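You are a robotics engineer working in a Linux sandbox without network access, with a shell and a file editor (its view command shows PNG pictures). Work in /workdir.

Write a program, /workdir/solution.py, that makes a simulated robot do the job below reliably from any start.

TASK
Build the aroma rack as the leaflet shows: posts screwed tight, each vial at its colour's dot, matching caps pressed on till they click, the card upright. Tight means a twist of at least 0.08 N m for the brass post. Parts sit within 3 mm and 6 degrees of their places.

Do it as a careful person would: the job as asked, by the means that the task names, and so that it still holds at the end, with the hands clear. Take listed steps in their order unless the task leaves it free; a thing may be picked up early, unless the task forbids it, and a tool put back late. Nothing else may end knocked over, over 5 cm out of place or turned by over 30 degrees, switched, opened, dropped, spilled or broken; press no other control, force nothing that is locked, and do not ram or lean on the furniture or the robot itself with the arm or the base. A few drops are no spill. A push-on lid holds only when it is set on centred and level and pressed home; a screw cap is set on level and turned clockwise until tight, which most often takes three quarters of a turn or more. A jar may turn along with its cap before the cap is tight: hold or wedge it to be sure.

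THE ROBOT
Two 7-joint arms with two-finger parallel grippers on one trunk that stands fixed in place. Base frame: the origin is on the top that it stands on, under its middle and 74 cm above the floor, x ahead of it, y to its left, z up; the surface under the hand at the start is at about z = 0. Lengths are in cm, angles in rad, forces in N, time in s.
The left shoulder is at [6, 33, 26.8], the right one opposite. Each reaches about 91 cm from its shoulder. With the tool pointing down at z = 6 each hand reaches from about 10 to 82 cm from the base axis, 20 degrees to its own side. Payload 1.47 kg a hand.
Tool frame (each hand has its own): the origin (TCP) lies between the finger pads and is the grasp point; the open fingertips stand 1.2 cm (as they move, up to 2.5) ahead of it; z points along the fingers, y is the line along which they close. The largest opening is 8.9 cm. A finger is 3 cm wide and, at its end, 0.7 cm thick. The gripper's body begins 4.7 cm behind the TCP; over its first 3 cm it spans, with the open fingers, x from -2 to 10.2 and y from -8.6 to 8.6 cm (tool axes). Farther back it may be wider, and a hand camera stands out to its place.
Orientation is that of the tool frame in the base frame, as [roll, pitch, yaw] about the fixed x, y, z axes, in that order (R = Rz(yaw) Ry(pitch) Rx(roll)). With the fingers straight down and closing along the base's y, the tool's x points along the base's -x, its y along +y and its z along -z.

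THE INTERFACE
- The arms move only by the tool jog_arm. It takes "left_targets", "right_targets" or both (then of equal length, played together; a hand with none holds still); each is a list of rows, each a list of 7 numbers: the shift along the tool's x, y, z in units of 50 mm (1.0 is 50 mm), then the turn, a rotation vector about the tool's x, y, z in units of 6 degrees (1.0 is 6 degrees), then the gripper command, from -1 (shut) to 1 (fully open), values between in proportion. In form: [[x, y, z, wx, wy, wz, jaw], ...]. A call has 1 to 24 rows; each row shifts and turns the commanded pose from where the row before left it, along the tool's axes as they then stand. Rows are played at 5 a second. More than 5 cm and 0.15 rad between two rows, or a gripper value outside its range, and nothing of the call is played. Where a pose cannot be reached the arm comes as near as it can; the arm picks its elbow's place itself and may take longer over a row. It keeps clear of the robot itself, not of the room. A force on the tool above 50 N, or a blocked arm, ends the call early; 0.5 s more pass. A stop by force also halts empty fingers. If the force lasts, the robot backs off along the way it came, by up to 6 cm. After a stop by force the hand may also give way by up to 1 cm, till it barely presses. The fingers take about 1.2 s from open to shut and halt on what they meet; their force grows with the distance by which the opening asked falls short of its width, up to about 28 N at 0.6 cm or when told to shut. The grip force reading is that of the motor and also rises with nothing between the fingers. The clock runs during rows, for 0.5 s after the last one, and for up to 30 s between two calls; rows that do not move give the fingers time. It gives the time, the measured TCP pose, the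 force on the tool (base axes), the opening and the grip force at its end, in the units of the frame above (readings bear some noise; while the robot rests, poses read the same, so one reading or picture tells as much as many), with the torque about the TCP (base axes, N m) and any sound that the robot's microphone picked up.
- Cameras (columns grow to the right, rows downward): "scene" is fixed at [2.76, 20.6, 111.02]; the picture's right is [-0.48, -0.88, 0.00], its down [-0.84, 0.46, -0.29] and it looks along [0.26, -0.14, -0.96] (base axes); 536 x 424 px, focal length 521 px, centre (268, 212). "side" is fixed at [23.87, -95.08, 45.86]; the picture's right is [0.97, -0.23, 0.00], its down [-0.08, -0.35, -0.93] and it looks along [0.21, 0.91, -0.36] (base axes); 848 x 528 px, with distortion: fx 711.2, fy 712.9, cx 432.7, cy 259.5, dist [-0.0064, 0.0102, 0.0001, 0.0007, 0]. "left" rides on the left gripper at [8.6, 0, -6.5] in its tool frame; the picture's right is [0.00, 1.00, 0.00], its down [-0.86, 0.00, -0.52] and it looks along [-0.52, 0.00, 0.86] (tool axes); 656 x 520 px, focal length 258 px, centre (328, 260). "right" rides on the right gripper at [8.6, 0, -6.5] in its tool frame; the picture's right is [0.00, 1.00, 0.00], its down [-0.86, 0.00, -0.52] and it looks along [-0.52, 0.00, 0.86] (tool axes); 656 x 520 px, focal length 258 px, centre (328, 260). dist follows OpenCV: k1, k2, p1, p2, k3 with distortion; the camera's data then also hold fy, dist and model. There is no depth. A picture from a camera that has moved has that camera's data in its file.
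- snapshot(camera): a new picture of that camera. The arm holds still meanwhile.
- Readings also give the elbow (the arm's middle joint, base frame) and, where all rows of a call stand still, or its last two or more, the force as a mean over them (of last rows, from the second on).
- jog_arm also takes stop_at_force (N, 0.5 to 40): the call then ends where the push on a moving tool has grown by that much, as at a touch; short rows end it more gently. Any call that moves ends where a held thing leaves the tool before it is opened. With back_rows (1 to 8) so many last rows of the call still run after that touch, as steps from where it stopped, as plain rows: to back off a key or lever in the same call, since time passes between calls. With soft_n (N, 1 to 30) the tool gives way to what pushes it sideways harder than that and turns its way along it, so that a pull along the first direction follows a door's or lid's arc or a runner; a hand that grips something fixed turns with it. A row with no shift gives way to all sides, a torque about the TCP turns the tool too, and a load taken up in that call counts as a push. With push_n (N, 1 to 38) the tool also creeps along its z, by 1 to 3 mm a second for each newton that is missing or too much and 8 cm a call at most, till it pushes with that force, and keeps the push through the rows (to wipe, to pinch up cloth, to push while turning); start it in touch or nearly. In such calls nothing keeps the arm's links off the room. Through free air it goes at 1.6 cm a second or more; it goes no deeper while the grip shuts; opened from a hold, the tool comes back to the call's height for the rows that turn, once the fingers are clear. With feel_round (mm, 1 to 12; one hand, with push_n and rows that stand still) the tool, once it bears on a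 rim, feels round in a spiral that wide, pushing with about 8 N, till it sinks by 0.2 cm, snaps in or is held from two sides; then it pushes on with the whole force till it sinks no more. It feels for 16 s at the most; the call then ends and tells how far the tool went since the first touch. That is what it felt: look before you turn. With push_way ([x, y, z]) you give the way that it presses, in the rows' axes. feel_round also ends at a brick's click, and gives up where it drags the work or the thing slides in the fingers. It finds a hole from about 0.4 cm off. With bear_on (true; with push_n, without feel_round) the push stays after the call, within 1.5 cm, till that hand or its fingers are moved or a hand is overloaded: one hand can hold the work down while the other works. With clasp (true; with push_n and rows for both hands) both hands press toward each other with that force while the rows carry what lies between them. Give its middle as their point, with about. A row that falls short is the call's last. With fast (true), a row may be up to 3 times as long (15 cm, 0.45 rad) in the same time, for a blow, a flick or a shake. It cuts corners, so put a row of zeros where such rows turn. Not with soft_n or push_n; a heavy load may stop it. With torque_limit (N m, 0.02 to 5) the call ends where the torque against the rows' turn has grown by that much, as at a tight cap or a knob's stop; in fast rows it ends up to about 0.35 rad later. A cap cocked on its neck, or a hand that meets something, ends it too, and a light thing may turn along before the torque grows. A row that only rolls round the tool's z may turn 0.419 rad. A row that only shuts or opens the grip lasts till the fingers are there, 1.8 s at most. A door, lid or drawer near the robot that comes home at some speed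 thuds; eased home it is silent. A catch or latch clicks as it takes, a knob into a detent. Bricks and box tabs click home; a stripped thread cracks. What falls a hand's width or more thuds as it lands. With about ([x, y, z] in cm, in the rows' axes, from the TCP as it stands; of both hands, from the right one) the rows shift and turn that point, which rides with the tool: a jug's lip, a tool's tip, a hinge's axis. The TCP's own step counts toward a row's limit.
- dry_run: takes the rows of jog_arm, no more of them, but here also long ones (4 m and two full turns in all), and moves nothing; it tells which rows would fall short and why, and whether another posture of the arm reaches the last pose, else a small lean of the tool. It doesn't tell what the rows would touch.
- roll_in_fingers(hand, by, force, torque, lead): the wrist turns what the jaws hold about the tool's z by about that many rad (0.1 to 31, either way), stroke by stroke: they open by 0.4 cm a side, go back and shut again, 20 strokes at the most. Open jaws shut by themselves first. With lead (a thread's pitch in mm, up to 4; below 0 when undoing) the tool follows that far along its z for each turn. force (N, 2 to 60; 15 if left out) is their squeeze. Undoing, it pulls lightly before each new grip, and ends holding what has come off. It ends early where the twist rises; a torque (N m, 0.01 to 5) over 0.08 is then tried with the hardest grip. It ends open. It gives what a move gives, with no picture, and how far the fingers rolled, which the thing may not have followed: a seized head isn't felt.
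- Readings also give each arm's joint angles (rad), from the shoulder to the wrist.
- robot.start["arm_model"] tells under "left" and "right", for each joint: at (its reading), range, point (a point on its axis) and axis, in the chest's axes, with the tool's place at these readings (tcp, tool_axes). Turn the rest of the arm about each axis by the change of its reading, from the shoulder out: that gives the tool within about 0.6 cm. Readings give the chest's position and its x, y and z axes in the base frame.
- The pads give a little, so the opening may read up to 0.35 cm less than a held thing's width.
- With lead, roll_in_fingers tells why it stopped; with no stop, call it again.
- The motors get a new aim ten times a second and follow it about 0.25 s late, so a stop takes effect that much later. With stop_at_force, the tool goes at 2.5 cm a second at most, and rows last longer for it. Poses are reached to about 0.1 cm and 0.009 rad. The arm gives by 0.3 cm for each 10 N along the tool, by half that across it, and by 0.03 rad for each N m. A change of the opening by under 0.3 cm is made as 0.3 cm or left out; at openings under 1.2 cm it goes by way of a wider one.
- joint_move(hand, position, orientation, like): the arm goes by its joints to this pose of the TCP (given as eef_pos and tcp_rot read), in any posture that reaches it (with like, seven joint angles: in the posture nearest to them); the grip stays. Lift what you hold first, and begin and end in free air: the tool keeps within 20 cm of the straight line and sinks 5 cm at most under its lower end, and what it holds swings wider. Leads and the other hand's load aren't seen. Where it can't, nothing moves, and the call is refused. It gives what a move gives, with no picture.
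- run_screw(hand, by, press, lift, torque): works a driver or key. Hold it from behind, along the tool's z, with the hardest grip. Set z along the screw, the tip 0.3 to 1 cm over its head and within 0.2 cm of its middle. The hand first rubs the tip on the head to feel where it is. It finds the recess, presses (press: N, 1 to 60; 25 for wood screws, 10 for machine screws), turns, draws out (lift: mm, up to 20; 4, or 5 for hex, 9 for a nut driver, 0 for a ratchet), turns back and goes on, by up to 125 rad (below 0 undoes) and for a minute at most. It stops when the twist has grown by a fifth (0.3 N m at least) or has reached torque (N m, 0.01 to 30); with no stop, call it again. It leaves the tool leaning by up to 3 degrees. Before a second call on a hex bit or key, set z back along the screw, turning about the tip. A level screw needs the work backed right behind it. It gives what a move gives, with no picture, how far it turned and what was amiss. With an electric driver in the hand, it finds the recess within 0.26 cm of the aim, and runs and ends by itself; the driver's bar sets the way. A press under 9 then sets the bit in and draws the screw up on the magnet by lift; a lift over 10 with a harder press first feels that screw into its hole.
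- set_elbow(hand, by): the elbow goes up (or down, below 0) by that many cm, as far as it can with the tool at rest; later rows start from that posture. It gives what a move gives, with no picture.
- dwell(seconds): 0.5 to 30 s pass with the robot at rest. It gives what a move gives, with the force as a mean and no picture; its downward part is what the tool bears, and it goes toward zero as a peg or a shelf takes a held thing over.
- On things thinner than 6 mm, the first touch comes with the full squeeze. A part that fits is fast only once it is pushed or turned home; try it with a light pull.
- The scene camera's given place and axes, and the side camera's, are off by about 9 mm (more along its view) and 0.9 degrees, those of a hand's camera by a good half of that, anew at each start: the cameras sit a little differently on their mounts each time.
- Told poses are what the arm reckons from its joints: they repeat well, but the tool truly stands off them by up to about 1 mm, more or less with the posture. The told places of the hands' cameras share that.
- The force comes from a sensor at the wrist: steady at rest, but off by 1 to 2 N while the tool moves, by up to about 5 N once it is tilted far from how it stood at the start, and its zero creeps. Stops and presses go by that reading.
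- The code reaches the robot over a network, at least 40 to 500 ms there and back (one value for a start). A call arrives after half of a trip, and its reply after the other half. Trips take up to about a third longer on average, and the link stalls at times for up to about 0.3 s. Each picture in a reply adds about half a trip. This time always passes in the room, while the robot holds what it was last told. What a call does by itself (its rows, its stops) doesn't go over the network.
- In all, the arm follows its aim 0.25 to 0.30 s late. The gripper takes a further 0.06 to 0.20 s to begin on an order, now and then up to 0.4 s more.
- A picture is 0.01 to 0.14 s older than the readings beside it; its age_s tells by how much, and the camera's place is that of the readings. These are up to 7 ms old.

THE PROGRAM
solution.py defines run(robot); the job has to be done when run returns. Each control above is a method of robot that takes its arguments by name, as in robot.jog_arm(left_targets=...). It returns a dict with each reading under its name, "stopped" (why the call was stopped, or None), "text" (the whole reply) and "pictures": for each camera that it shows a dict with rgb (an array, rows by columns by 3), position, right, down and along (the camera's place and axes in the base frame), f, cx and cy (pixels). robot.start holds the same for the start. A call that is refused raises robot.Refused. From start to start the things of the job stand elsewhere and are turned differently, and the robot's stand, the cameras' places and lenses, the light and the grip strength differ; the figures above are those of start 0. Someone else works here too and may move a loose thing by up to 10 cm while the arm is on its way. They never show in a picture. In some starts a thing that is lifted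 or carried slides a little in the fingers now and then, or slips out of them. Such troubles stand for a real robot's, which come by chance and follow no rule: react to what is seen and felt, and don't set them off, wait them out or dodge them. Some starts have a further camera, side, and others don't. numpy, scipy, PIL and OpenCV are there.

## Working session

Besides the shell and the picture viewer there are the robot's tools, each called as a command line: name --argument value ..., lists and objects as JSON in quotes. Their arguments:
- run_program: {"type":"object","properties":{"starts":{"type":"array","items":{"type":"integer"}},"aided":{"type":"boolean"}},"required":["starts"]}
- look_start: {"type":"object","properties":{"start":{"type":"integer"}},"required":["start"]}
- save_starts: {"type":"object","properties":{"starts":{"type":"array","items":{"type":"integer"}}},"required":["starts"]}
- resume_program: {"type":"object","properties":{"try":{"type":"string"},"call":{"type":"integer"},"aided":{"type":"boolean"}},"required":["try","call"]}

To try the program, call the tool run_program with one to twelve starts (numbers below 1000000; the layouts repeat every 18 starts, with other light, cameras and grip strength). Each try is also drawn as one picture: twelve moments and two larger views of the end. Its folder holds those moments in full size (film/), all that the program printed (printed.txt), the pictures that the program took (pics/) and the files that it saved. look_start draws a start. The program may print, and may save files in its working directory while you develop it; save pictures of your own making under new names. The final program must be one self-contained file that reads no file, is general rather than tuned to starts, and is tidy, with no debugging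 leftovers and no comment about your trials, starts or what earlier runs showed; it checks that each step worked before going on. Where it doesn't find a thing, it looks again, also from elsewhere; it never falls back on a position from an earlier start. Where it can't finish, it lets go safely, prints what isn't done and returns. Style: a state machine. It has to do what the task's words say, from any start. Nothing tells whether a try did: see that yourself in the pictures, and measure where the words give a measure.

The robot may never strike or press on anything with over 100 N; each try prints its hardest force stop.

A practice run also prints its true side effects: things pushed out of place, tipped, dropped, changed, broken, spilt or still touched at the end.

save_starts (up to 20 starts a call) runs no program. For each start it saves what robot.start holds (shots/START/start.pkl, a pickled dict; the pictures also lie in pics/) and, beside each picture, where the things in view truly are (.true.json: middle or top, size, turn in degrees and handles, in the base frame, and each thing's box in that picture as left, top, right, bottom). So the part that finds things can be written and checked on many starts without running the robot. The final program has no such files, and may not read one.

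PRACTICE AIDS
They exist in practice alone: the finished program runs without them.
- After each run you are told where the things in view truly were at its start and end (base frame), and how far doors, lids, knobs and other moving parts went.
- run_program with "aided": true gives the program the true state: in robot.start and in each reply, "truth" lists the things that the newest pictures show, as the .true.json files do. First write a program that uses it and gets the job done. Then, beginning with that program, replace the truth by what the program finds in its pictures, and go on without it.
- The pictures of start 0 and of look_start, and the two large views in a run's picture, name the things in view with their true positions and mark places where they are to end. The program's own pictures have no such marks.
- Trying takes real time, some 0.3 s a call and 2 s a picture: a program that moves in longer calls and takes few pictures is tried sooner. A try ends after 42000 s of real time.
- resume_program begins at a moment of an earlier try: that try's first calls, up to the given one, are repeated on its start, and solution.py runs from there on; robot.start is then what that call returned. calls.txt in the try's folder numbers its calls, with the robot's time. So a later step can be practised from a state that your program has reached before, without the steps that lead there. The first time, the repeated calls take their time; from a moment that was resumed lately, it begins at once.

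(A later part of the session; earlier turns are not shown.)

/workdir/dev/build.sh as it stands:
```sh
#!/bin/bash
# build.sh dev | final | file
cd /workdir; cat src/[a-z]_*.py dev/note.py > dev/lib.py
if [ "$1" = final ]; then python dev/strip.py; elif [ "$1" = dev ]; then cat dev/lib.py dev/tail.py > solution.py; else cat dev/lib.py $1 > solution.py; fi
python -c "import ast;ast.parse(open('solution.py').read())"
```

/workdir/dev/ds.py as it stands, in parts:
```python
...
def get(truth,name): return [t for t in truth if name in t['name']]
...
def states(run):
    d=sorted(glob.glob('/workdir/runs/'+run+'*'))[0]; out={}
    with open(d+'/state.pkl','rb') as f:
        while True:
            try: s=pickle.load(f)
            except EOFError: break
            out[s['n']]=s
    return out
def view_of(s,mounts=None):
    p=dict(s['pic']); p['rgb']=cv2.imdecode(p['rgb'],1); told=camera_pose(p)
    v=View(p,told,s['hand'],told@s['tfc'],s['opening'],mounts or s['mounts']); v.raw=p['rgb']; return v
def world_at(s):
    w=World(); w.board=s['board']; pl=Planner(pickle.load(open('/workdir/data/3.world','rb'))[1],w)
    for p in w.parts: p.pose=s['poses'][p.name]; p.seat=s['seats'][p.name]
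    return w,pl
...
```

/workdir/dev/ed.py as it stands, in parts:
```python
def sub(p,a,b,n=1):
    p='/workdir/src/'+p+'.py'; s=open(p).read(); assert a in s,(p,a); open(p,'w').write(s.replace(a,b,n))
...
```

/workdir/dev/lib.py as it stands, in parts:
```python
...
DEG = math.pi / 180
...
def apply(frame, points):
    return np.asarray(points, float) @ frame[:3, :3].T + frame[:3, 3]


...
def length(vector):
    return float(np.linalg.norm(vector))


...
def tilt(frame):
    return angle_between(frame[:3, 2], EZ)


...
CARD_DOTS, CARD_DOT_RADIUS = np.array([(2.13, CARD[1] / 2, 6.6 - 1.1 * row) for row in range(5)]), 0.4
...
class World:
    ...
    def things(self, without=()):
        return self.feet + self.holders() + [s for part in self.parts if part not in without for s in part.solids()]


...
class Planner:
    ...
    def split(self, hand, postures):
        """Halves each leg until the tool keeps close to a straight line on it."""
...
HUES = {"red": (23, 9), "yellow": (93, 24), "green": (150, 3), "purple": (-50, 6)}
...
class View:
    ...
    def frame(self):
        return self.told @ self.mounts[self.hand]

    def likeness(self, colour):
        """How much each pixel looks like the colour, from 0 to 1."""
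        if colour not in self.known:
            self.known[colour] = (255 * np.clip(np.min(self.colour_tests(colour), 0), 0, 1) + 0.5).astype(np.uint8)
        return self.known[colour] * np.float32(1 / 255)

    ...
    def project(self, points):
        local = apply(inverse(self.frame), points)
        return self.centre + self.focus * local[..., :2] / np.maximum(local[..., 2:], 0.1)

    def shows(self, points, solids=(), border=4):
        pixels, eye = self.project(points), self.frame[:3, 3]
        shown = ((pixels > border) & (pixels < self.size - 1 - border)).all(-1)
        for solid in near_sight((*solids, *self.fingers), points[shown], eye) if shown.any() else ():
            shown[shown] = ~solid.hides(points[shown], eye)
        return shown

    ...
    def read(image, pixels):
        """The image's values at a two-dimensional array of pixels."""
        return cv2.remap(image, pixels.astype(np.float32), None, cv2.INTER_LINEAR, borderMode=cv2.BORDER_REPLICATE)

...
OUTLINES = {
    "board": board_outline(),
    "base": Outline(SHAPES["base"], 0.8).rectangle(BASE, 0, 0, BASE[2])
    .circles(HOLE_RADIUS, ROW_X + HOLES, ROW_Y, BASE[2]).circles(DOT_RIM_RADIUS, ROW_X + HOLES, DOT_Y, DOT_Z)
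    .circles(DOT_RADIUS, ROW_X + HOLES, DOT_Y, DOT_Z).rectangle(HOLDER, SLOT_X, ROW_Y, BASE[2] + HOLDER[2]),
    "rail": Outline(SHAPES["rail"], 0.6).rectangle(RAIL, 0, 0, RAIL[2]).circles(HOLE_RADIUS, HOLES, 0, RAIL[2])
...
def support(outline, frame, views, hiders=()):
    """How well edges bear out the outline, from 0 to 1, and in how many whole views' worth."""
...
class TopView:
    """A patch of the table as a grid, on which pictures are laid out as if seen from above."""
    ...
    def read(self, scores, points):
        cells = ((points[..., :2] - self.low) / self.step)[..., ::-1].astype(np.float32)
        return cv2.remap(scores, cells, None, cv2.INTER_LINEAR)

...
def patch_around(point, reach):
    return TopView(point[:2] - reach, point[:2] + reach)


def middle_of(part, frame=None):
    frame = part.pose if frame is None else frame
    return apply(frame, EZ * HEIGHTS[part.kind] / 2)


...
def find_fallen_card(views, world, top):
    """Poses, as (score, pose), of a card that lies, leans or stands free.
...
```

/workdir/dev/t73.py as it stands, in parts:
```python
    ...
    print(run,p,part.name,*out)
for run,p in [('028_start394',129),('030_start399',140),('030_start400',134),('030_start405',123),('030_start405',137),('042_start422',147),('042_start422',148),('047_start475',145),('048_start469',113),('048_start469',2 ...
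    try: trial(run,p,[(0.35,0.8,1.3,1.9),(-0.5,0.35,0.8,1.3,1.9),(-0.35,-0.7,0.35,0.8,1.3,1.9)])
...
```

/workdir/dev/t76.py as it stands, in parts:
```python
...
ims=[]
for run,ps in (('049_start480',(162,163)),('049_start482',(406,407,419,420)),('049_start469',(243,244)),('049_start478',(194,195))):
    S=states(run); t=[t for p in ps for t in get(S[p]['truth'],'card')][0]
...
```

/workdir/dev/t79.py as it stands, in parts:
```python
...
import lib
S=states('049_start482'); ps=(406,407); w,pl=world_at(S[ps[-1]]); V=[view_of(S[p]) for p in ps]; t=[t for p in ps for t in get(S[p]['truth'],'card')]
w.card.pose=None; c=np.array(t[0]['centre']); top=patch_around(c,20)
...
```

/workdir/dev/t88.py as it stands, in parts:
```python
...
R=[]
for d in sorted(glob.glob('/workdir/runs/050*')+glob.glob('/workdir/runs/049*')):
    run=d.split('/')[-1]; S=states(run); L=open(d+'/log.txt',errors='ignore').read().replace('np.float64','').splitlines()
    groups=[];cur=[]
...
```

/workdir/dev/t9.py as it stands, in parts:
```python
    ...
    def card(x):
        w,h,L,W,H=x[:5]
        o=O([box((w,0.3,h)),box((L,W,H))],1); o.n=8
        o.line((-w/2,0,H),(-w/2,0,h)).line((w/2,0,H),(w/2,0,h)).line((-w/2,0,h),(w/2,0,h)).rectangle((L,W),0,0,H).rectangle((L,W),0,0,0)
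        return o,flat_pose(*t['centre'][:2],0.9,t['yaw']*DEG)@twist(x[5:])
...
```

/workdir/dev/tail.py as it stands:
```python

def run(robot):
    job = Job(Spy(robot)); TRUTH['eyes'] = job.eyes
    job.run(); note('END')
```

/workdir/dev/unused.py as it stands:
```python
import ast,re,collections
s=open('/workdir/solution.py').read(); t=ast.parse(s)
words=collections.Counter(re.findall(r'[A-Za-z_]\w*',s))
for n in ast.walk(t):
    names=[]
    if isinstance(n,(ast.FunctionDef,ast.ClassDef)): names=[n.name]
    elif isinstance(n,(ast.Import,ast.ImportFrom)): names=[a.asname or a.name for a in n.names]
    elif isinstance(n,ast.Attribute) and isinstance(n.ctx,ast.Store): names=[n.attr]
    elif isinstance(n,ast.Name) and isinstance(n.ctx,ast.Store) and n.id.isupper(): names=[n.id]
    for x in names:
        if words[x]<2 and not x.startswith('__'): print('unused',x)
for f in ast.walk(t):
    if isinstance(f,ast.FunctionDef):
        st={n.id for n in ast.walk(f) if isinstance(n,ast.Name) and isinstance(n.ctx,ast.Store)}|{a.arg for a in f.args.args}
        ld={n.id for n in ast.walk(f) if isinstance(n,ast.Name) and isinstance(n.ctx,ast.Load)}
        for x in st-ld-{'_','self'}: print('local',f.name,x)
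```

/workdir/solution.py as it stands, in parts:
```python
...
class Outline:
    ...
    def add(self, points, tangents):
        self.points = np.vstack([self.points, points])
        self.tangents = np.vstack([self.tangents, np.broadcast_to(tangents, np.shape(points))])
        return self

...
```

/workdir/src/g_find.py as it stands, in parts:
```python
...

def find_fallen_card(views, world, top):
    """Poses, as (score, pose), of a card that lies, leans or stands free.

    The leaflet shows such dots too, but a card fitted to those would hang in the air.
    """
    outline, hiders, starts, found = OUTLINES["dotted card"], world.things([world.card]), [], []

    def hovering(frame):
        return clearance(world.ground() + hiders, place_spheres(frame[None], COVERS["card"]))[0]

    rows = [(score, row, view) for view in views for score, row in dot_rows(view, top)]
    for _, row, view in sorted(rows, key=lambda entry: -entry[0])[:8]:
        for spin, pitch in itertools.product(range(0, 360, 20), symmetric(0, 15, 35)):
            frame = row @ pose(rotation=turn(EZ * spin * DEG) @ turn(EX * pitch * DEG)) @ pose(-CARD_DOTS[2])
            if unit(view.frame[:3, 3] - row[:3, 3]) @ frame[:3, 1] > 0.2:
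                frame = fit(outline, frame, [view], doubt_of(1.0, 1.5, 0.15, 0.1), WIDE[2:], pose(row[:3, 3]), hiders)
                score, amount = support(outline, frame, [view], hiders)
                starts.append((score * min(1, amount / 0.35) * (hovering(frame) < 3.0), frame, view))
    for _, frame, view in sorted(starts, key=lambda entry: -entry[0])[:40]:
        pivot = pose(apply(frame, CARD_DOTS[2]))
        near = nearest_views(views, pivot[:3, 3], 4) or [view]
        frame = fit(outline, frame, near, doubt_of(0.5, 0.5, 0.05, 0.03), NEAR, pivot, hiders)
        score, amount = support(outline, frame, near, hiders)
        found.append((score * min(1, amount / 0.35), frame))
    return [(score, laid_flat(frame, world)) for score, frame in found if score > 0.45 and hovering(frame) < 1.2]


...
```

```bash
cd /workdir/dev; cat ds.py; cat > t93.py <<'EOF'
from ds import *
import re
def dotted(frame, views, hiders):
    out=[]
    for view in views:
        face = 1 if (view.frame[:3,3]-frame[:3,3])@frame[:3,1] > 0 else -1
        pts = apply(frame, CARD_DOTS[:4]*(face,face,1))
        sh = view.shows(pts, hiders)
        px = view.project(pts)
        out.append([float(view.read(view.likeness(c+' dot'), p[None,None])[0,0]) if s else np.nan for c,p,s in zip(HUES,px,sh)])
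    return np.round(out,2).tolist()
def report(tag,V,w,top,c):
    w.card.pose=None
    r=find_fallen_card(V,w,top); H=w.things([w.card])
    if r:
        s,f=max(r,key=lambda x:x[0])
        print(tag,round(s,2),'err',round(length(middle_of(w.card,f)-c),1),round(tilt(f)/DEG),dotted(f,V,H),[round(support(OUTLINES['card'],f,V,H)[0],2)],flush=True)
    else: print(tag,None)
if sys.argv[1]=='t':
  for d in sorted(glob.glob('/workdir/runs/049*')+glob.glob('/workdir/runs/051*')):
    run=d.split('/')[-1]; S=states(run)
    for l in open(d+'/log.txt',errors='ignore'):
        m=re.search(r' p(\d+)\] DROP [01]',l)
        if not m: continue
        p=int(m.group(1)); ps=(p+1,p+2)
        if ps[1] not in S: continue
        w,pl=world_at(S[ps[-1]]); V=[view_of(S[p]) for p in ps]; t=[t for p in ps for t in get(S[p]['truth'],'card')]
        if not t or t[0]['tilt']<5: continue
        c=np.array(t[0]['centre'])
        report((run,ps),V,w,patch_around(c,20),c)
else:
  for run,n in (('047_start471',83),('047_start475',49),('049_start469',76),('049_start482',31)):
    S=states(run); w,pl=world_at(S[n+1]); V=[view_of(S[p]) for p in (n,n+1)]
    report((run,n),V,w,TopView(),np.zeros(3))
EOF
(python t93.py f > /tmp/f.txt 2>&1 &); timeout 560 python t93.py t; cat /tmp/f.txt
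```

```text
import sys,pickle,time; sys.path.insert(0,'/workdir/dev')
from lib import *
from viz import tile
np.set_printoptions(precision=2,suppress=True,linewidth=220)
ALL=list(range(18))+[108,115]
def load(s):
    d=pickle.load(open(f'/workdir/data/{s}.pkl','rb')); mounts={h:np.eye(4) for h in HANDS}; views=[]
    for l in d['log']:
        p=dict(l['pic']); p['rgb']=cv2.imdecode(p['rgb'],1)
        v=View(p,camera_pose(p),l['cam'],l['tool'],l['opening'],mounts); v.tag=l['tag']; v.raw=p['rgb']; views.append(v)
    return views,d['truth'],d['start']
def get(truth,name): return [t for t in truth if name in t['name']]
def draw(v,items,scale=2,crop=None,hiders=()):
    im=cv2.resize(np.ascontiguousarray(v.raw[:,:,::-1]),None,fx=scale,fy=scale,interpolation=cv2.INTER_CUBIC)
    allp=[]
    for o,f in items:
        P,T=o.seen(f,v,hiders)
        for u in v.project(P):
            allp.append(u); cv2.circle(im,tuple(np.round(((u+0.5)*scale-0.5)*16).astype(int)),14,(0,255,0),-1,cv2.LINE_AA,4)
    if crop is not None:
        c=(v.project(np.array(crop[0],float))+0.5)*scale
        im=cv2.getRectSubPix(im,(crop[1],crop[1] if len(crop)<3 else crop[2]),tuple(map(float,np.round(c))))
    return im
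def vortho(v,frame,xr,yr,res=0.02,grid=1):
    import viz
    return viz.ortho(v.raw,frame[:3,3],frame[:3,0],frame[:3,1],xr,yr,res,grid,pr=v.project)
def loadcal(s):
    views,truth,start=load(s); m,F=pickle.load(open(f'/workdir/data/{s}.cal','rb')); views[0].mounts.update(m)
    w=World(); b=get(truth,'board')[0]; w.board=flat_pose(*b['centre'][:2],0,(b['yaw']+90)*DEG); w.base.pose=F
    return views,truth,w,start
import glob
def states(run):
    d=sorted(glob.glob('/workdir/runs/'+run+'*'))[0]; out={}
    with open(d+'/state.pkl','rb') as f:
        while True:
            try: s=pickle.load(f)
            except EOFError: break
            out[s['n']]=s
    return out
def view_of(s,mounts=None):
    p=dict(s['pic']); p['rgb']=cv2.imdecode(p['rgb'],1); told=camera_pose(p)
    v=View(p,told,s['hand'],told@s['tfc'],s['opening'],mounts or s['mounts']); v.raw=p['rgb']; return v
def world_at(s):
    w=World(); w.board=s['board']; pl=Planner(pickle.load(open('/workdir/data/3.world','rb'))[1],w)
    for p in w.parts: p.pose=s['poses'][p.name]; p.seat=s['seats'][p.name]
    return w,pl
def eyes_of(w):
    e=Eyes.__new__(Eyes); e.world=w; return e
def tname(p): return {'vial': NAMES.get(p.colour), 'cap': p.colour}.get(p.kind, p.kind)
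def terr(p,truth):
    ts=[t for t in truth if tname(p) in t['name']]
    if p.pose is None or not ts: return None
    c=middle_of(p); t=min(ts,key=lambda t:length(c-t['centre'])); return c-t['centre'],tilt(p.pose)/DEG-t['tilt']
('049_start469', (184, 185)) 0.86 err 0.1 109 [[1.0, 1.0, 1.0, 1.0], [1.0, 1.0, 1.0, 1.0]] [np.float64(0.85)]
('049_start469', (205, 206)) 0.87 err 0.1 102 [[1.0, 1.0, 1.0, 1.0], [1.0, 1.0, 1.0, 1.0]] [np.float64(0.87)]
('049_start469', (227, 228)) 0.87 err 0.1 90 [[1.0, 1.0, 1.0, 1.0], [1.0, 1.0, 1.0, 1.0]] [np.float64(0.85)]
('049_start469', (243, 244)) 0.83 err 0.1 22 [[1.0, 1.0, 1.0, 1.0], [1.0, 1.0, 1.0, 1.0]] [np.float64(0.81)]
('049_start470', (157, 158)) 0.83 err 0.2 97 [[1.0, 1.0, 1.0, 1.0], [1.0, 1.0, 1.0, 1.0]] [np.float64(0.82)]
('049_start478', (194, 195)) 0.83 err 0.2 89 [[1.0, 0.49, 1.0, 1.0], [1.0, 1.0, 1.0, 1.0]] [np.float64(0.82)]
('049_start482', (176, 177)) 0.86 err 0.1 104 [[1.0, 1.0, 1.0, 1.0], [1.0, 1.0, 1.0, 1.0]] [np.float64(0.86)]
('049_start482', (311, 312)) 0.86 err 0.1 90 [[1.0, 1.0, 1.0, 1.0], [1.0, 1.0, 1.0, 1.0]] [np.float64(0.85)]
('049_start482', (389, 390)) 0.89 err 0.1 70 [[1.0, 1.0, 1.0, 1.0], [1.0, 1.0, 1.0, 1.0]] [np.float64(0.93)]
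('049_start484', (170, 171)) 0.89 err 0.1 102 [[1.0, 1.0, 1.0, 1.0], [1.0, 1.0, 1.0, 1.0]] [np.float64(0.88)]
('049_start484', (195, 196)) 0.88 err 0.1 102 [[1.0, 1.0, 1.0, 1.0], [1.0, 1.0, 1.0, 1.0]] [np.float64(0.86)]
('049_start484', (241, 242)) 0.88 err 0.0 102 [[1.0, 1.0, 1.0, 1.0], [1.0, 1.0, 1.0, 1.0]] [np.float64(0.86)]
('049_start484', (269, 270)) 0.88 err 0.1 90 [[1.0, 1.0, 1.0, 1.0], [1.0, 1.0, 1.0, 1.0]] [np.float64(0.86)]
('049_start484', (285, 286)) 0.88 err 0.1 103 [[1.0, 1.0, 1.0, 1.0], [1.0, 1.0, 1.0, 1.0]] [np.float64(0.86)]
('049_start484', (310, 311)) 0.89 err 0.0 107 [[1.0, 1.0, 1.0, 1.0], [1.0, 1.0, 1.0, 1.0]] [np.float64(0.89)]
('049_start484', (353, 354)) 0.85 err 0.1 90 [[1.0, 1.0, 1.0, 1.0], [1.0, 1.0, 1.0, 1.0]] [np.float64(0.81)]
('051_start470', (228, 229)) 0.85 err 0.1 90 [[1.0, 1.0, 1.0, 1.0], [1.0, 1.0, 1.0, 1.0]] [np.float64(0.81)]
('051_start470', (266, 267)) 0.84 err 0.1 90 [[1.0, 1.0, 1.0, 1.0], [1.0, 1.0, 1.0, 1.0]] [np.float64(0.75)]
('051_start475', (232, 233)) 0.75 err 0.0 107 [[1.0, 1.0, 1.0, 1.0], [1.0, 1.0, 1.0, 1.0]] [np.float64(0.75)]
('051_start475', (257, 258)) 0.74 err 0.1 90 [[1.0, 1.0, 1.0, 1.0], [1.0, 1.0, 1.0, 1.0]] [np.float64(0.72)]
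('051_start475', (272, 273)) 0.82 err 0.3 88 [[1.0, 1.0, 1.0, 1.0], [1.0, 1.0, 1.0, 1.0]] [np.float64(0.77)]
('051_start486', (214, 215)) 0.88 err 0.1 98 [[1.0, 1.0, 1.0, 1.0], [1.0, 1.0, 1.0, 1.0]] [np.float64(0.9)]
('051_start486', (248, 249)) 0.87 err 0.1 90 [[1.0, 1.0, 1.0, 1.0], [1.0, 1.0, 1.0, 1.0]] [np.float64(0.89)]
('051_start486', (264, 265)) 0.85 err 0.1 90 [[1.0, 1.0, 1.0, 1.0], [1.0, 1.0, 1.0, 1.0]] [np.float64(0.86)]
('051_start486', (316, 317)) 0.83 err 0.1 102 [[1.0, 1.0, 1.0, 1.0], [1.0, 1.0, 1.0, 1.0]] [np.float64(0.84)]
('051_start489', (182, 183)) 0.86 err 0.1 90 [[1.0, 1.0, 1.0, 1.0], [1.0, 1.0, 1.0, 1.0]] [np.float64(0.78)]
('051_start489', (210, 211)) 0.85 err 0.1 90 [[1.0, 1.0, 1.0, 1.0], [1.0, 1.0, 1.0, 1.0]] [np.float64(0.76)]
('051_start489', (231, 232)) 0.81 err 0.1 101 [[1.0, 1.0, 1.0, 1.0], [1.0, 1.0, 1.0, 1.0]] [np.float64(0.78)]
('047_start471', 83) 0.49 err 27.7 11 [[nan, nan, nan, nan], [nan, nan, nan, nan]] [np.float64(0.49)]
('047_start475', 49) 0.45 err 40.2 103 [[nan, nan, nan, nan], [nan, nan, nan, nan]] [np.float64(0.57)]
('049_start469', 76) 0.58 err 26.9 77 [[nan, nan, nan, nan], [nan, nan, nan, nan]] [np.float64(0.7)]
('049_start482', 31) 0.48 err 39.9 41 [[nan, nan, nan, 0.0], [nan, nan, nan, 0.0]] [np.float64(0.44)]
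```

```bash
cd /workdir/dev; cat > _e.py <<'EOF'
from ed import *
sub('g_find.py','''def find_fallen_card(views, world, top):''','''def count_dots(frame, views, hiders):
    """How many of the card's coloured dots the views show where the pose puts them."""
    found = set()
    for view in views:
        face = np.sign((view.frame[:3, 3] - frame[:3, 3]) @ frame[:3, 1])
        points = apply(frame, CARD_DOTS * (face, face, 1))
        for colour, pixel, shown in zip(HUES, view.project(points), view.shows(points, hiders)):
            if shown and view.read(view.likeness(colour + " dot"), pixel[None, None])[0, 0] > 0.5:
                found.add(colour)
    return len(found)


def find_fallen_card(views, world, top):''')
sub('g_find.py','''        found.append((score * min(1, amount / 0.35), frame))
    return [(score, laid''','''        found.append((score * min(1, amount / 0.35) * (count_dots(frame, near, hiders) > 1), frame))
    return [(score, laid''')
EOF
cat ed.py; python _e.py; cd ..; dev/build.sh dev; cp /tmp/keep.py solution.py; cd dev; (python t93.py f > /tmp/f.txt 2>&1 &); timeout 560 python t93.py t | cut -c1-60; cat /tmp/f.txt
```

```text
def sub(p,a,b,n=1):
    p='/workdir/src/'+p+'.py'; s=open(p).read(); assert a in s,(p,a); open(p,'w').write(s.replace(a,b,n))
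def cut(p,a,z,b):
    """replace from a up to (not including) z"""
    p='/workdir/src/'+p+'.py'; s=open(p).read(); i=s.index(a); j=s.index(z,i+1) if z else len(s); open(p,'w').write(s[:i]+b+s[j:])
('049_start469', (184, 185)) 0.86 err 0.1 109 [[1.0, 1.0, 1.
('049_start469', (205, 206)) 0.87 err 0.1 102 [[1.0, 1.0, 1.
('049_start469', (227, 228)) 0.87 err 0.1 90 [[1.0, 1.0, 1.0
('049_start469', (243, 244)) 0.83 err 0.1 22 [[1.0, 1.0, 1.0
('049_start470', (157, 158)) 0.83 err 0.2 97 [[1.0, 1.0, 1.0
('049_start478', (194, 195)) 0.83 err 0.2 89 [[1.0, 0.49, 1.
('049_start482', (176, 177)) 0.86 err 0.1 104 [[1.0, 1.0, 1.
('049_start482', (311, 312)) 0.86 err 0.1 90 [[1.0, 1.0, 1.0
('049_start482', (389, 390)) 0.89 err 0.1 70 [[1.0, 1.0, 1.0
('049_start484', (170, 171)) 0.89 err 0.1 102 [[1.0, 1.0, 1.
('049_start484', (195, 196)) 0.88 err 0.1 102 [[1.0, 1.0, 1.
('049_start484', (241, 242)) 0.88 err 0.0 102 [[1.0, 1.0, 1.
('049_start484', (269, 270)) 0.88 err 0.1 90 [[1.0, 1.0, 1.0
('049_start484', (285, 286)) 0.88 err 0.1 103 [[1.0, 1.0, 1.
('049_start484', (310, 311)) 0.89 err 0.0 107 [[1.0, 1.0, 1.
('049_start484', (353, 354)) 0.85 err 0.1 90 [[1.0, 1.0, 1.0
('051_start470', (228, 229)) 0.85 err 0.1 90 [[1.0, 1.0, 1.0
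('051_start470', (266, 267)) 0.84 err 0.1 90 [[1.0, 1.0, 1.0
('051_start475', (232, 233)) 0.75 err 0.0 107 [[1.0, 1.0, 1.
('051_start475', (257, 258)) 0.74 err 0.1 90 [[1.0, 1.0, 1.0
('051_start475', (272, 273)) 0.82 err 0.3 88 [[1.0, 1.0, 1.0
('051_start486', (214, 215)) 0.88 err 0.1 98 [[1.0, 1.0, 1.0
('051_start486', (248, 249)) 0.87 err 0.1 90 [[1.0, 1.0, 1.0
('051_start486', (264, 265)) 0.85 err 0.1 90 [[1.0, 1.0, 1.0
('051_start486', (316, 317)) 0.83 err 0.1 102 [[1.0, 1.0, 1.
('051_start489', (182, 183)) 0.86 err 0.1 90 [[1.0, 1.0, 1.0
('051_start489', (210, 211)) 0.85 err 0.1 90 [[1.0, 1.0, 1.0
('051_start489', (231, 232)) 0.81 err 0.1 101 [[1.0, 1.0, 1.
('047_start471', 83) 0.49 err 27.7 11 [[nan, nan, nan, nan], [nan, nan, nan, nan]] [np.float64(0.49)]
('047_start475', 49) 0.45 err 40.2 103 [[nan, nan, nan, nan], [nan, nan, nan, nan]] [np.float64(0.57)]
('049_start469', 76) 0.58 err 26.9 77 [[nan, nan, nan, nan], [nan, nan, nan, nan]] [np.float64(0.7)]
('049_start482', 31) 0.48 err 39.9 41 [[nan, nan, nan, 0.0], [nan, nan, nan, 0.0]] [np.float64(0.44)]Traceback (most recent call last):
  File "/workdir/dev/_e.py", line 2, in <module>
    sub('g_find.py','''def find_fallen_card(views, world, top):''','''def count_dots(frame, views, hiders):
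    ~~~^^^^^^^^^^^^^^^^^^^^^^^^^^^^^^^^^^^^^^^^^^^^^^^^^^^^^^^^^^^^^^^^^^^^^^^^^^^^^^^^^^^^^^^^^^^^^^^^^^^^
        """How many of the card's coloured dots the views show where the pose puts them."""
        ^^^^^^^^^^^^^^^^^^^^^^^^^^^^^^^^^^^^^^^^^^^^^^^^^^^^^^^^^^^^^^^^^^^^^^^^^^^^^^^^^^^
    ...<9 lines>...
    
    
    def find_fallen_card(views, world, top):''')
    ^^^^^^^^^^^^^^^^^^^^^^^^^^^^^^^^^^^^^^^^^^^^
  File "/workdir/dev/ed.py", line 2, in sub
    p='/workdir/src/'+p+'.py'; s=open(p).read(); assert a in s,(p,a); open(p,'w').write(s.replace(a,b,n))
                                 ~~~~^^^
FileNotFoundError: [Errno 2] No such file or directory: '/workdir/src/g_find.py.py'
```

```bash
cd /workdir/dev; grep -c count_dots ../src/g_find.py; sed -i "s/'g_find.py'/'g_find'/" _e.py; python _e.py && cd .. && grep -n count_dots src/g_find.py && dev/build.sh dev && cp data/final_047.py solution.py && cd dev && { (python t93.py f > /tmp/f.txt 2>&1 &); timeout 560 python t93.py t | cut -c1-46 | awk '{print $1,$2,$4,$6}' | paste - - - -; cat /tmp/f.txt; }
```

```text
0
267:def count_dots(frame, views, hiders):
302:        found.append((score * min(1, amount / 0.35) * (count_dots(frame, near, hiders) > 1), frame))
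('049_start469', (184, 0.86 0.1	('049_start469', (205, 0.87 0.1	('049_start469', (227, 0.87 0.1	('049_start469', (243, 0.83 0.1
('049_start470', (157, 0.83 0.2	('049_start478', (194, 0.83 0.2	('049_start482', (176, 0.86 0.1	('049_start482', (311, 0.86 0.1
('049_start482', (389, 0.89 0.1	('049_start484', (170, 0.89 0.1	('049_start484', (195, 0.88 0.1	('049_start484', (241, 0.88 0.0
('049_start484', (269, 0.88 0.1	('049_start484', (285, 0.88 0.1	('049_start484', (310, 0.89 0.0	('049_start484', (353, 0.85 0.1
('051_start470', (228, 0.85 0.1	('051_start470', (266, 0.84 0.1	('051_start475', (232, 0.75 0.0	('051_start475', (257, 0.74 0.1
('051_start475', (272, 0.82 0.3	('051_start486', (214, 0.88 0.1	('051_start486', (248, 0.87 0.1	('051_start486', (264, 0.85 0.1
('051_start486', (316, 0.83 0.1	('051_start489', (182, 0.86 0.1	('051_start489', (210, 0.85 0.1	('051_start489', (231, 0.81 0.1
('047_start471', 83) None
('047_start475', 49) None
('049_start469', 76) None
('049_start482', 31) None
```

```bash
cd /workdir; dev/build.sh final; python dev/unused.py; awk 'length>120' solution.py; grep -nE "note\(|sound\(|truth|open\(|pickle|imwrite" solution.py; wc -l solution.py; python -c "import solution"; python -m pyflakes solution.py 2>&1 | head; cp solution.py data/final_053.py
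```

```text
2771 solution.py
python3.13: No module named pyflakes
```

run_program --starts '[504,505,507,508,510,511,513,515,518,520]'

```text
start 504: the program ran to its end; ended at 1243 s after 542 calls; force stops 0; side effects: none; picture: runs/053_start504/film.png
truly, at the start (base frame, cm): aroma rack base middle [22.7, 6.3, 2.6], turned 86.0 degrees; holed rail middle [43.6, 14.7, 1.4], turned 56.0 degrees; cherry vial middle [32.0, 32.9, 5.8], turned -91.0 degrees; lemon vial middle [29.1, 39.9, 5.8], turned -91.0 degrees; mint vial middle [39.0, 32.8, 5.8], turned -91.0 degrees; violet vial middle [22.1, 40.1, 5.8], turned -91.0 degrees; pepper vial middle [36.1, 39.8, 5.8], turned -91.0 degrees; key card middle [43.0, -20.3, 5.4], turned -91.0 degrees; brass post middle [19.1, 32.6, 1.7], turned 119.0 degrees; brass post middle [23.6, -17.0, 3.7], turned -91.0 degrees; red vial cap middle [26.2, -29.2, 1.8], turned 84.0 degrees; yellow vial cap middle [31.1, -19.2, 1.8], turned 133.0 degrees; green vial cap middle [35.4, -26.7, 1.8], turned -6.0 degrees; purple vial cap middle [40.0, -14.9, 1.8], turned 88.0 degrees; black vial cap middle [23.0, -22.3, 1.8], turned 154.0 degrees; beige work board middle [34.0, 7.9, 1.6], turned -91.0 degrees
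truly, at the end (base frame, cm): aroma rack base middle [23.0, 8.0, 2.6], turned 89.0 degrees; holed rail middle [22.7, 3.9, 7.8], turned 89.0 degrees; cherry vial middle [22.5, -4.8, 7.0], turned -92.0 degrees; lemon vial middle [22.5, -0.4, 7.0], turned -76.0 degrees; mint vial middle [22.6, 4.0, 7.0], turned 163.0 degrees; violet vial middle [22.7, 8.4, 7.0], turned -153.0 degrees; pepper vial middle [22.8, 12.8, 7.0], turned 163.0 degrees; key card middle [22.9, 22.4, 7.6], turned 89.0 degrees; brass post middle [22.4, -8.6, 5.9], turned 175.0 degrees; brass post middle [22.9, 16.6, 5.9], turned 170.0 degrees; red vial cap middle [22.5, -4.8, 11.6], turned 98.0 degrees; yellow vial cap middle [22.5, -0.4, 11.6], turned 163.0 degrees; green vial cap middle [22.6, 4.0, 11.6], turned 68.0 degrees; purple vial cap middle [22.7, 8.4, 11.6], turned 12.0 degrees; black vial cap middle [22.8, 12.8, 11.6], turned 3.0 degrees
The aroma rack is built.

start 505: the program ran to its end; ended at 1269 s after 668 calls; force stops 0; side effects: none; picture: runs/053_start505/film.png
truly, at the start (base frame, cm): aroma rack base middle [15.1, 0.4, 2.6], turned 98.0 degrees; holed rail middle [44.7, 11.6, 1.4], turned -44.0 degrees; cherry vial middle [27.1, 26.3, 5.8], turned -91.0 degrees; lemon vial middle [24.2, 33.4, 5.8], turned -91.0 degrees; mint vial middle [34.1, 26.3, 5.8], turned -91.0 degrees; violet vial middle [17.2, 33.4, 5.8], turned -91.0 degrees; pepper vial middle [31.2, 33.3, 5.8], turned -91.0 degrees; key card middle [38.5, -26.8, 5.4], turned -91.0 degrees; brass post middle [9.7, 24.0, 0.8], turned 116.0 degrees; brass post middle [9.0, -21.3, 0.8], turned -86.0 degrees; red vial cap middle [22.9, -32.0, 1.8], turned 49.0 degrees; yellow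 vial cap middle [26.6, -23.7, 1.8], turned -91.0 degrees; green vial cap middle [30.5, -30.7, 1.8], turned -91.0 degrees; purple vial cap middle [33.1, -23.7, 1.8], turned -91.0 degrees; black vial cap middle [17.5, -35.0, 1.8], turned 111.0 degrees; aroma rack leaflet middle [58.1, -37.8, 13.3], turned -89.0 degrees
truly, at the end (base frame, cm): aroma rack base middle [28.4, 1.7, 2.6], turned 100.0 degrees; holed rail middle [28.9, -2.4, 7.8], turned -80.0 degrees; cherry vial middle [30.4, -11.0, 7.0], turned -79.0 degrees; lemon vial middle [29.6, -6.7, 7.0], turned -74.0 degrees; mint vial middle [28.9, -2.3, 7.0], turned 57.0 degrees; violet vial middle [28.1, 2.0, 7.0], turned -171.0 degrees; pepper vial middle [27.3, 6.3, 7.0], turned 130.0 degrees; key card middle [25.7, 15.7, 7.6], turned 100.0 degrees; brass post middle [26.6, 10.1, 5.9], turned 20.0 degrees; red vial cap middle [30.4, -11.0, 11.6], turned 29.0 degrees; yellow vial cap middle [29.6, -6.7, 11.6], turned 144.0 degrees; green vial cap middle [28.9, -2.3, 11.6], turned 129.0 degrees; purple vial cap middle [28.1, 2.0, 11.6], turned -6.0 degrees; black vial cap middle [27.3, 6.3, 11.6], turned 0.0 degrees
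The aroma rack is built.

start 507: the program ran to its end; ended at 1145 s after 537 calls; force stops 0; side effects: none; picture: runs/053_start507/film.png
truly, at the start (base frame, cm): aroma rack base middle [20.4, 2.2, 2.6], turned -90.0 degrees; holed rail middle [33.0, -1.2, 1.4], turned 85.0 degrees; cherry vial middle [28.2, 27.2, 5.8], turned -90.0 degrees; lemon vial middle [25.2, 34.2, 5.8], turned -90.0 degrees; mint vial middle [35.2, 27.2, 5.8], turned -90.0 degrees; violet vial middle [18.2, 34.2, 5.8], turned -90.0 degrees; pepper vial middle [32.2, 34.2, 5.8], turned -90.0 degrees; key card middle [40.2, -25.8, 5.4], turned -90.0 degrees; brass post middle [12.8, 24.7, 1.1], turned -145.0 degrees; brass post middle [21.3, -19.5, 1.7], turned 150.0 degrees; red vial cap middle [25.2, -29.8, 1.8], turned -90.0 degrees; yellow vial cap middle [26.1, -21.6, 1.8], turned -93.0 degrees; green vial cap middle [30.4, -33.8, 1.8], turned 11.0 degrees; purple vial cap middle [32.6, -26.1, 1.8], turned -67.0 degrees; black vial cap middle [18.2, -29.8, 1.8], turned -90.0 degrees; beige work board middle [30.7, 2.2, 1.6], turned -90.0 degrees
truly, at the end (base frame, cm): aroma rack base middle [22.6, 4.2, 2.6], turned -90.0 degrees; holed rail middle [23.0, 8.3, 7.8], turned 90.0 degrees; cherry vial middle [23.1, 17.0, 7.0], turned -105.0 degrees; lemon vial middle [23.0, 12.6, 7.0], turned 120.0 degrees; mint vial middle [23.0, 8.1, 7.0], turned -76.0 degrees; violet vial middle [22.9, 3.8, 7.0], turned -33.0 degrees; pepper vial middle [22.9, -0.6, 7.0], turned -90.0 degrees; key card middle [23.0, -10.1, 7.6], turned -90.0 degrees; brass post middle [23.0, 20.8, 5.9], turned -53.0 degrees; brass post middle [22.9, -4.4, 5.9], turned -93.0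 degrees; red vial cap middle [23.1, 17.0, 11.6], turned -166.0 degrees; yellow vial cap middle [23.0, 12.6, 11.6], turned -123.0 degrees; green vial cap middle [23.0, 8.1, 11.6], turned 55.0 degrees; purple vial cap middle [22.9, 3.8, 11.6], turned -67.0 degrees; black vial cap middle [22.9, -0.6, 11.6], turned 180.0 degrees
The aroma rack is built.

start 508: the program ran to its end; ended at 1159 s after 598 calls; force stops 0; side effects: none; picture: runs/053_start508/film.png
truly, at the start (base frame, cm): aroma rack base middle [18.9, -3.2, 2.6], turned -89.0 degrees; holed rail middle [35.4, 5.8, 1.4], turned -107.0 degrees; cherry vial middle [31.8, 22.6, 5.8], turned -89.0 degrees; lemon vial middle [28.7, 29.6, 5.8], turned -89.0 degrees; mint vial middle [38.8, 22.8, 5.8], turned -89.0 degrees; violet vial middle [21.7, 29.4, 5.8], turned -89.0 degrees; pepper vial middle [35.7, 29.7, 5.8], turned -89.0 degrees; key card middle [44.8, -30.1, 5.4], turned -89.0 degrees; brass post middle [19.8, 19.3, 1.7], turned -130.0 degrees; brass post middle [23.2, -29.2, 1.7], turned -53.0 degrees; red vial cap middle [28.9, -37.9, 1.8], turned 83.0 degrees; yellow vial cap middle [31.9, -20.6, 1.8], turned -105.0 degrees; green vial cap middle [41.4, -33.5, 1.8], turned -13.0 degrees; purple vial cap middle [39.3, -27.2, 1.8], turned -89.0 degrees; black vial cap middle [22.9, -34.5, 1.8], turned -89.0 degrees; aroma rack leaflet middle [62.7, -41.8, 13.3], turned -90.0 degrees
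truly, at the end (base frame, cm): aroma rack base middle [23.7, -4.5, 2.6], turned -89.0 degrees; holed rail middle [24.0, -0.5, 7.8], turned -89.0 degrees; cherry vial middle [23.9, 8.3, 7.0], turned -88.0 degrees; lemon vial middle [23.9, 3.9, 7.0], turned 47.0 degrees; mint vial middle [24.0, -0.4, 7.0], turned -177.0 degrees; violet vial middle [24.1, -4.9, 7.0], turned 32.0 degrees; pepper vial middle [24.2, -9.3, 7.0], turned -147.0 degrees; key card middle [24.3, -18.7, 7.6], turned -89.0 degrees; brass post middle [24.2, -13.1, 5.9], turned 143.0 degrees; brass post middle [23.7, 12.1, 5.9], turned -117.0 degrees; red vial cap middle [23.9, 8.3, 11.6], turned -20.0 degrees; yellow vial cap middle [23.9, 3.9, 11.6], turned 106.0 degrees; green vial cap middle [24.0, -0.4, 11.6], turned 78.0 degrees; purple vial cap middle [24.1, -4.9, 11.6], turned 2.0 degrees; black vial cap middle [24.2, -9.3, 11.6], turned -43.0 degrees
The aroma rack is built.

start 510: the program ran to its end; ended at 1273 s after 568 calls; force stops 0; side effects: none; picture: runs/053_start510/film.png
truly, at the start (base frame, cm): aroma rack base middle [12.0, -1.0, 2.4], turned -92.0 degrees; holed rail middle [45.8, -5.1, 1.3], turned -160.0 degrees; cherry vial middle [26.8, 18.1, 5.8], turned -89.0 degrees; lemon vial middle [23.6, 25.1, 5.8], turned -89.0 degrees; mint vial middle [33.8, 18.2, 5.8], turned -89.0 degrees; violet vial middle [16.6, 25.0, 5.8], turned -89.0 degrees; pepper vial middle [30.6, 25.2, 5.8], turned -89.0 degrees; key card middle [39.7, -34.7, 5.4], turned -89.0 degrees; brass post middle [19.3, 18.0, 3.7], turned -89.0 degrees; brass post middle [22.6, -33.9, 1.7], turned 136.0 degrees; red vial cap middle [25.2, -43.6, 1.8], turned -53.0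 degrees; yellow vial cap middle [26.1, -25.9, 1.8], turned 0.0 degrees; green vial cap middle [33.6, -41.7, 1.8], turned 127.0 degrees; purple vial cap middle [34.1, -31.8, 1.8], turned -89.0 degrees; black vial cap middle [-5.0, -32.4, 0.9], turned -50.0 degrees; beige work board middle [29.7, -6.8, 1.6], turned -89.0 degrees
truly, at the end (base frame, cm): aroma rack base middle [25.6, -4.7, 2.6], turned -109.0 degrees; holed rail middle [27.2, -1.1, 7.8], turned -109.0 degrees; cherry vial middle [30.0, 7.3, 7.0], turned -136.0 degrees; lemon vial middle [28.6, 3.1, 7.0], turned 103.0 degrees; mint vial middle [27.2, -1.0, 7.0], turned -168.0 degrees; violet vial middle [25.7, -5.2, 7.0], turned -49.0 degrees; pepper vial middle [24.3, -9.3, 7.0], turned -123.0 degrees; key card middle [21.3, -18.3, 7.6], turned -109.0 degrees; brass post middle [23.1, -12.9, 5.9], turned 147.0 degrees; brass post middle [31.3, 10.9, 5.9], turned -68.0 degrees; red vial cap middle [30.0, 7.3, 11.6], turned 2.0 degrees; yellow vial cap middle [28.6, 3.1, 11.6], turned -94.0 degrees; green vial cap middle [27.2, -1.0, 11.6], turned -62.0 degrees; purple vial cap middle [25.7, -5.2, 11.6], turned 162.0 degrees; black vial cap middle [24.3, -9.3, 11.6], turned -144.0 degrees
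The aroma rack is built.

start 511: the program ran to its end; ended at 1422 s after 638 calls; force stops 0; side effects: none; picture: runs/053_start511/film.png
truly, at the start (base frame, cm): aroma rack base middle [15.6, -6.8, 2.3], turned -102.0 degrees; holed rail middle [49.8, -5.2, 1.4], turned -121.0 degrees; cherry vial middle [33.2, 12.2, 5.8], turned -90.0 degrees; lemon vial middle [30.2, 19.2, 5.8], turned -90.0 degrees; mint vial middle [40.2, 12.2, 5.8], turned -90.0 degrees; violet vial middle [23.2, 19.2, 5.8], turned -90.0 degrees; pepper vial middle [37.2, 19.2, 5.8], turned -90.0 degrees; key card middle [45.2, -40.8, 5.4], turned -90.0 degrees; brass post middle [26.4, 9.0, 1.7], turned -71.0 degrees; brass post middle [17.5, -31.0, 0.8], turned -81.0 degrees; red vial cap middle [30.2, -44.8, 1.8], turned -90.0 degrees; yellow vial cap middle [34.8, -35.0, 1.8], turned 51.0 degrees; green vial cap middle [37.1, -43.0, 1.8], turned 73.0 degrees; purple vial cap middle [39.7, -37.8, 1.8], turned -90.0 degrees; black vial cap middle [9.0, -43.2, 0.9], turned 92.0 degrees; beige work board middle [35.7, -12.8, 1.6], turned -90.0 degrees
truly, at the end (base frame, cm): aroma rack base middle [30.8, -12.4, 2.6], turned -100.0 degrees; holed rail middle [31.8, -8.5, 7.8], turned 81.0 degrees; cherry vial middle [33.3, 0.2, 7.0], turned 5.0 degrees; lemon vial middle [32.5, -4.2, 7.0], turned 125.0 degrees; mint vial middle [31.8, -8.5, 7.0], turned 5.0 degrees; violet vial middle [31.0, -12.8, 7.0], turned 79.0 degrees; pepper vial middle [30.3, -17.2, 7.0], turned -55.0 degrees; key card middle [28.7, -26.5, 7.6], turned -100.0 degrees; brass post middle [33.8, 3.9, 5.9], turned 121.0 degrees; brass post middle [29.6, -21.0, 5.9], turned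 69.0 degrees; red vial cap middle [33.3, 0.2, 11.6], turned 109.0 degrees; yellow vial cap middle [32.5, -4.2, 11.6], turned -148.0 degrees; green vial cap middle [31.8, -8.5, 11.6], turned -85.0 degrees; purple vial cap middle [31.0, -12.8, 11.6], turned 34.0 degrees; black vial cap middle [30.3, -17.2, 11.6], turned 112.0 degrees
The aroma rack is built.

start 513: the program ran to its end; ended at 1261 s after 627 calls; force stops 0; side effects: none; picture: runs/053_start513/film.png
truly, at the start (base frame, cm): aroma rack base middle [20.4, 2.2, 2.6], turned -90.0 degrees; holed rail middle [46.7, 12.6, 1.4], turned 40.0 degrees; cherry vial middle [28.2, 27.2, 5.8], turned -90.0 degrees; lemon vial middle [25.2, 34.2, 5.8], turned -90.0 degrees; mint vial middle [35.2, 27.2, 5.8], turned -90.0 degrees; violet vial middle [18.2, 34.2, 5.8], turned -90.0 degrees; pepper vial middle [32.2, 34.2, 5.8], turned -90.0 degrees; key card middle [40.2, -25.8, 5.4], turned -90.0 degrees; brass post middle [12.2, 22.8, 0.8], turned 115.0 degrees; brass post middle [12.0, -19.6, 1.0], turned 138.0 degrees; red vial cap middle [25.2, -29.8, 1.8], turned -90.0 degrees; yellow vial cap middle [28.0, -25.4, 1.8], turned 23.0 degrees; green vial cap middle [32.3, -32.4, 1.8], turned -148.0 degrees; purple vial cap middle [34.7, -22.8, 1.8], turned -90.0 degrees; black vial cap middle [18.2, -29.8, 1.8], turned -90.0 degrees; beige work board middle [30.7, 2.2, 1.6], turned -90.0 degrees
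truly, at the end (base frame, cm): aroma rack base middle [25.6, 2.1, 2.6], turned -90.0 degrees; holed rail middle [25.8, 6.1, 7.8], turned 90.0 degrees; cherry vial middle [26.0, 14.9, 7.0], turned 44.0 degrees; lemon vial middle [26.0, 10.5, 7.0], turned -30.0 degrees; mint vial middle [25.9, 6.0, 7.0], turned -137.0 degrees; violet vial middle [25.8, 1.7, 7.0], turned -32.0 degrees; pepper vial middle [25.8, -2.6, 7.0], turned 16.0 degrees; key card middle [25.9, -12.2, 7.6], turned -90.0 degrees; brass post middle [25.8, -6.5, 5.9], turned -61.0 degrees; brass post middle [25.9, 18.7, 5.9], turned 154.0 degrees; red vial cap middle [26.0, 14.9, 11.6], turned -149.0 degrees; yellow vial cap middle [26.0, 10.5, 11.6], turned -4.0 degrees; green vial cap middle [25.9, 6.0, 11.6], turned 121.0 degrees; purple vial cap middle [25.8, 1.7, 11.6], turned -106.0 degrees; black vial cap middle [25.8, -2.6, 11.6], turned -91.0 degrees
The aroma rack is built.

start 515: the program ran to its end; ended at 1254 s after 632 calls; force stops 0; side effects: none; picture: runs/053_start515/film.png
truly, at the start (base frame, cm): aroma rack base middle [18.9, -2.1, 2.6], turned -118.0 degrees; holed rail middle [52.7, -13.8, 1.3], turned 176.0 degrees; cherry vial middle [33.2, 22.2, 5.8], turned -90.0 degrees; lemon vial middle [30.2, 29.2, 5.8], turned -90.0 degrees; mint vial middle [40.2, 22.2, 5.8], turned -90.0 degrees; violet vial middle [23.2, 29.2, 5.8], turned -90.0 degrees; pepper vial middle [37.2, 29.2, 5.8], turned -90.0 degrees; key card middle [45.2, -30.8, 5.4], turned -90.0 degrees; brass post middle [21.2, 21.8, 1.7], turned 180.0 degrees; brass post middle [27.6, -24.7, 1.7], turned -123.0 degrees; red vial cap middle [30.2, -34.8, 1.8], turned -90.0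 degrees; yellow vial cap middle [34.5, -29.9, 1.8], turned -72.0 degrees; green vial cap middle [41.8, -35.1, 1.8], turned 153.0 degrees; purple vial cap middle [40.0, -26.7, 1.8], turned 163.0 degrees; black vial cap middle [25.6, -36.0, 1.8], turned -130.0 degrees; beige work board middle [35.7, -2.8, 1.6], turned -90.0 degrees
truly, at the end (base frame, cm): aroma rack base middle [29.6, -0.6, 2.6], turned -91.0 degrees; holed rail middle [30.0, 3.4, 7.8], turned 89.0 degrees; cherry vial middle [30.1, 12.2, 7.0], turned -136.0 degrees; lemon vial middle [30.1, 7.8, 7.0], turned 56.0 degrees; mint vial middle [30.0, 3.4, 7.0], turned -178.0 degrees; violet vial middle [29.9, -0.9, 7.0], turned -60.0 degrees; pepper vial middle [29.8, -5.4, 7.0], turned -105.0 degrees; key card middle [29.7, -14.9, 7.6], turned -90.0 degrees; brass post middle [30.1, 16.0, 5.9], turned -39.0 degrees; brass post middle [29.8, -9.2, 5.9], turned 73.0 degrees; red vial cap middle [30.1, 12.2, 11.6], turned 147.0 degrees; yellow vial cap middle [30.1, 7.8, 11.6], turned -28.0 degrees; green vial cap middle [30.0, 3.4, 11.6], turned -103.0 degrees; purple vial cap middle [29.9, -0.9, 11.6], turned -115.0 degrees; black vial cap middle [29.8, -5.4, 11.6], turned -55.0 degrees
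The aroma rack is built.

start 518: the program ran to its end; ended at 608 s after 280 calls; force stops 0; side effects: none; picture: runs/053_start518/film.png
truly, at the start (base frame, cm): aroma rack base middle [19.3, 1.1, 2.6], turned -90.0 degrees; holed rail middle [34.1, 0.0, 1.4], turned 75.0 degrees; cherry vial middle [27.0, 26.1, 5.8], turned -90.0 degrees; lemon vial middle [24.0, 33.1, 5.8], turned -90.0 degrees; mint vial middle [34.0, 26.1, 5.8], turned -90.0 degrees; violet vial middle [17.0, 33.1, 5.8], turned -90.0 degrees; pepper vial middle [31.0, 33.1, 5.8], turned -90.0 degrees; key card middle [39.2, -26.9, 5.4], turned -90.0 degrees; brass post middle [11.3, 23.4, 1.1], turned -180.0 degrees; brass post middle [16.9, -23.2, 1.7], turned 51.0 degrees; red vial cap middle [22.2, -34.0, 1.8], turned 1.0 degrees; yellow vial cap middle [26.7, -21.5, 1.8], turned 62.0 degrees; green vial cap middle [35.6, -34.4, 1.8], turned -47.0 degrees; purple vial cap middle [35.0, -24.2, 1.8], turned -173.0 degrees; black vial cap middle [18.5, -29.2, 1.8], turned 46.0 degrees; aroma rack leaflet middle [57.4, -36.4, 13.3], turned -89.0 degrees
truly, at the end (base frame, cm): aroma rack base middle [19.2, 1.1, 2.6], turned -90.0 degrees; holed rail middle [34.1, 0.0, 1.4], turned 75.0 degrees; cherry vial middle [27.0, 26.1, 5.8], turned -90.0 degrees; lemon vial middle [24.0, 33.1, 5.8], turned -90.0 degrees; mint vial middle [34.0, 26.1, 5.8], turned -90.0 degrees; violet vial middle [17.0, 33.1, 5.8], turned -90.0 degrees; pepper vial middle [31.0, 33.1, 5.8], turned -90.0 degrees; key card middle [39.2, -26.8, 5.4], turned -90.0 degrees; brass post middle [19.4, 17.7, 5.9], turned 170.0 degrees; brass post middle [67.0, -10.4, 0.8], turned -180.0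 degrees; red vial cap middle [22.2, -34.0, 1.8], turned 1.0 degrees; yellow vial cap middle [26.7, -21.5, 1.8], turned 62.0 degrees; green vial cap middle [35.6, -34.4, 1.8], turned -47.0 degrees; purple vial cap middle [35.0, -24.2, 1.8], turned -173.0 degrees; black vial cap middle [18.5, -29.2, 1.8], turned 46.0 degrees
Not done (the post 1 cannot be gripped): post 1, rail, red vial, yellow vial, green vial, purple vial, black vial, red cap, yellow cap, green cap, purple cap, black cap, card.

start 520: the program ran to its end; ended at 1595 s after 729 calls; force stops 0; side effects: none; picture: runs/053_start520/film.png
truly, at the start (base frame, cm): aroma rack base middle [13.9, 4.6, 1.7], turned -89.0 degrees; holed rail middle [44.7, 11.9, 1.4], turned -80.0 degrees; cherry vial middle [33.2, 32.2, 5.8], turned -90.0 degrees; lemon vial middle [30.2, 39.2, 5.8], turned -90.0 degrees; mint vial middle [40.2, 32.2, 5.8], turned -90.0 degrees; violet vial middle [23.2, 39.2, 5.8], turned -90.0 degrees; pepper vial middle [37.2, 39.2, 5.8], turned -90.0 degrees; key card middle [45.2, -20.8, 5.4], turned -90.0 degrees; brass post middle [22.0, 32.0, 1.7], turned 145.0 degrees; brass post middle [27.8, -16.6, 1.7], turned -164.0 degrees; red vial cap middle [30.2, -24.8, 1.8], turned -90.0 degrees; yellow vial cap middle [35.8, -18.5, 1.8], turned 153.0 degrees; green vial cap middle [38.8, -25.6, 1.8], turned 7.0 degrees; purple vial cap middle [41.2, -15.5, 1.8], turned -21.0 degrees; black vial cap middle [25.5, -23.2, 1.8], turned -165.0 degrees; beige work board middle [35.7, 7.2, 1.6], turned -90.0 degrees
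truly, at the end (base frame, cm): aroma rack base middle [31.7, 7.5, 2.6], turned -80.0 degrees; holed rail middle [31.4, 11.4, 7.8], turned -80.0 degrees; cherry vial middle [29.8, 20.1, 7.0], turned -65.0 degrees; lemon vial middle [30.6, 15.8, 7.0], turned -172.0 degrees; mint vial middle [31.4, 11.5, 7.0], turned -95.0 degrees; violet vial middle [32.2, 7.2, 7.0], turned -49.0 degrees; pepper vial middle [32.9, 2.8, 7.0], turned -170.0 degrees; key card middle [34.5, -6.6, 7.6], turned -80.0 degrees; brass post middle [29.2, 23.9, 5.9], turned -4.0 degrees; brass post middle [33.5, -1.0, 5.9], turned -141.0 degrees; red vial cap middle [29.8, 20.1, 11.6], turned -125.0 degrees; yellow vial cap middle [30.6, 15.8, 11.6], turned -73.0 degrees; green vial cap middle [31.4, 11.5, 11.6], turned -118.0 degrees; purple vial cap middle [32.2, 7.2, 11.6], turned -12.0 degrees; black vial cap middle [32.9, 2.8, 11.6], turned -126.0 degrees
The aroma rack is built.
```

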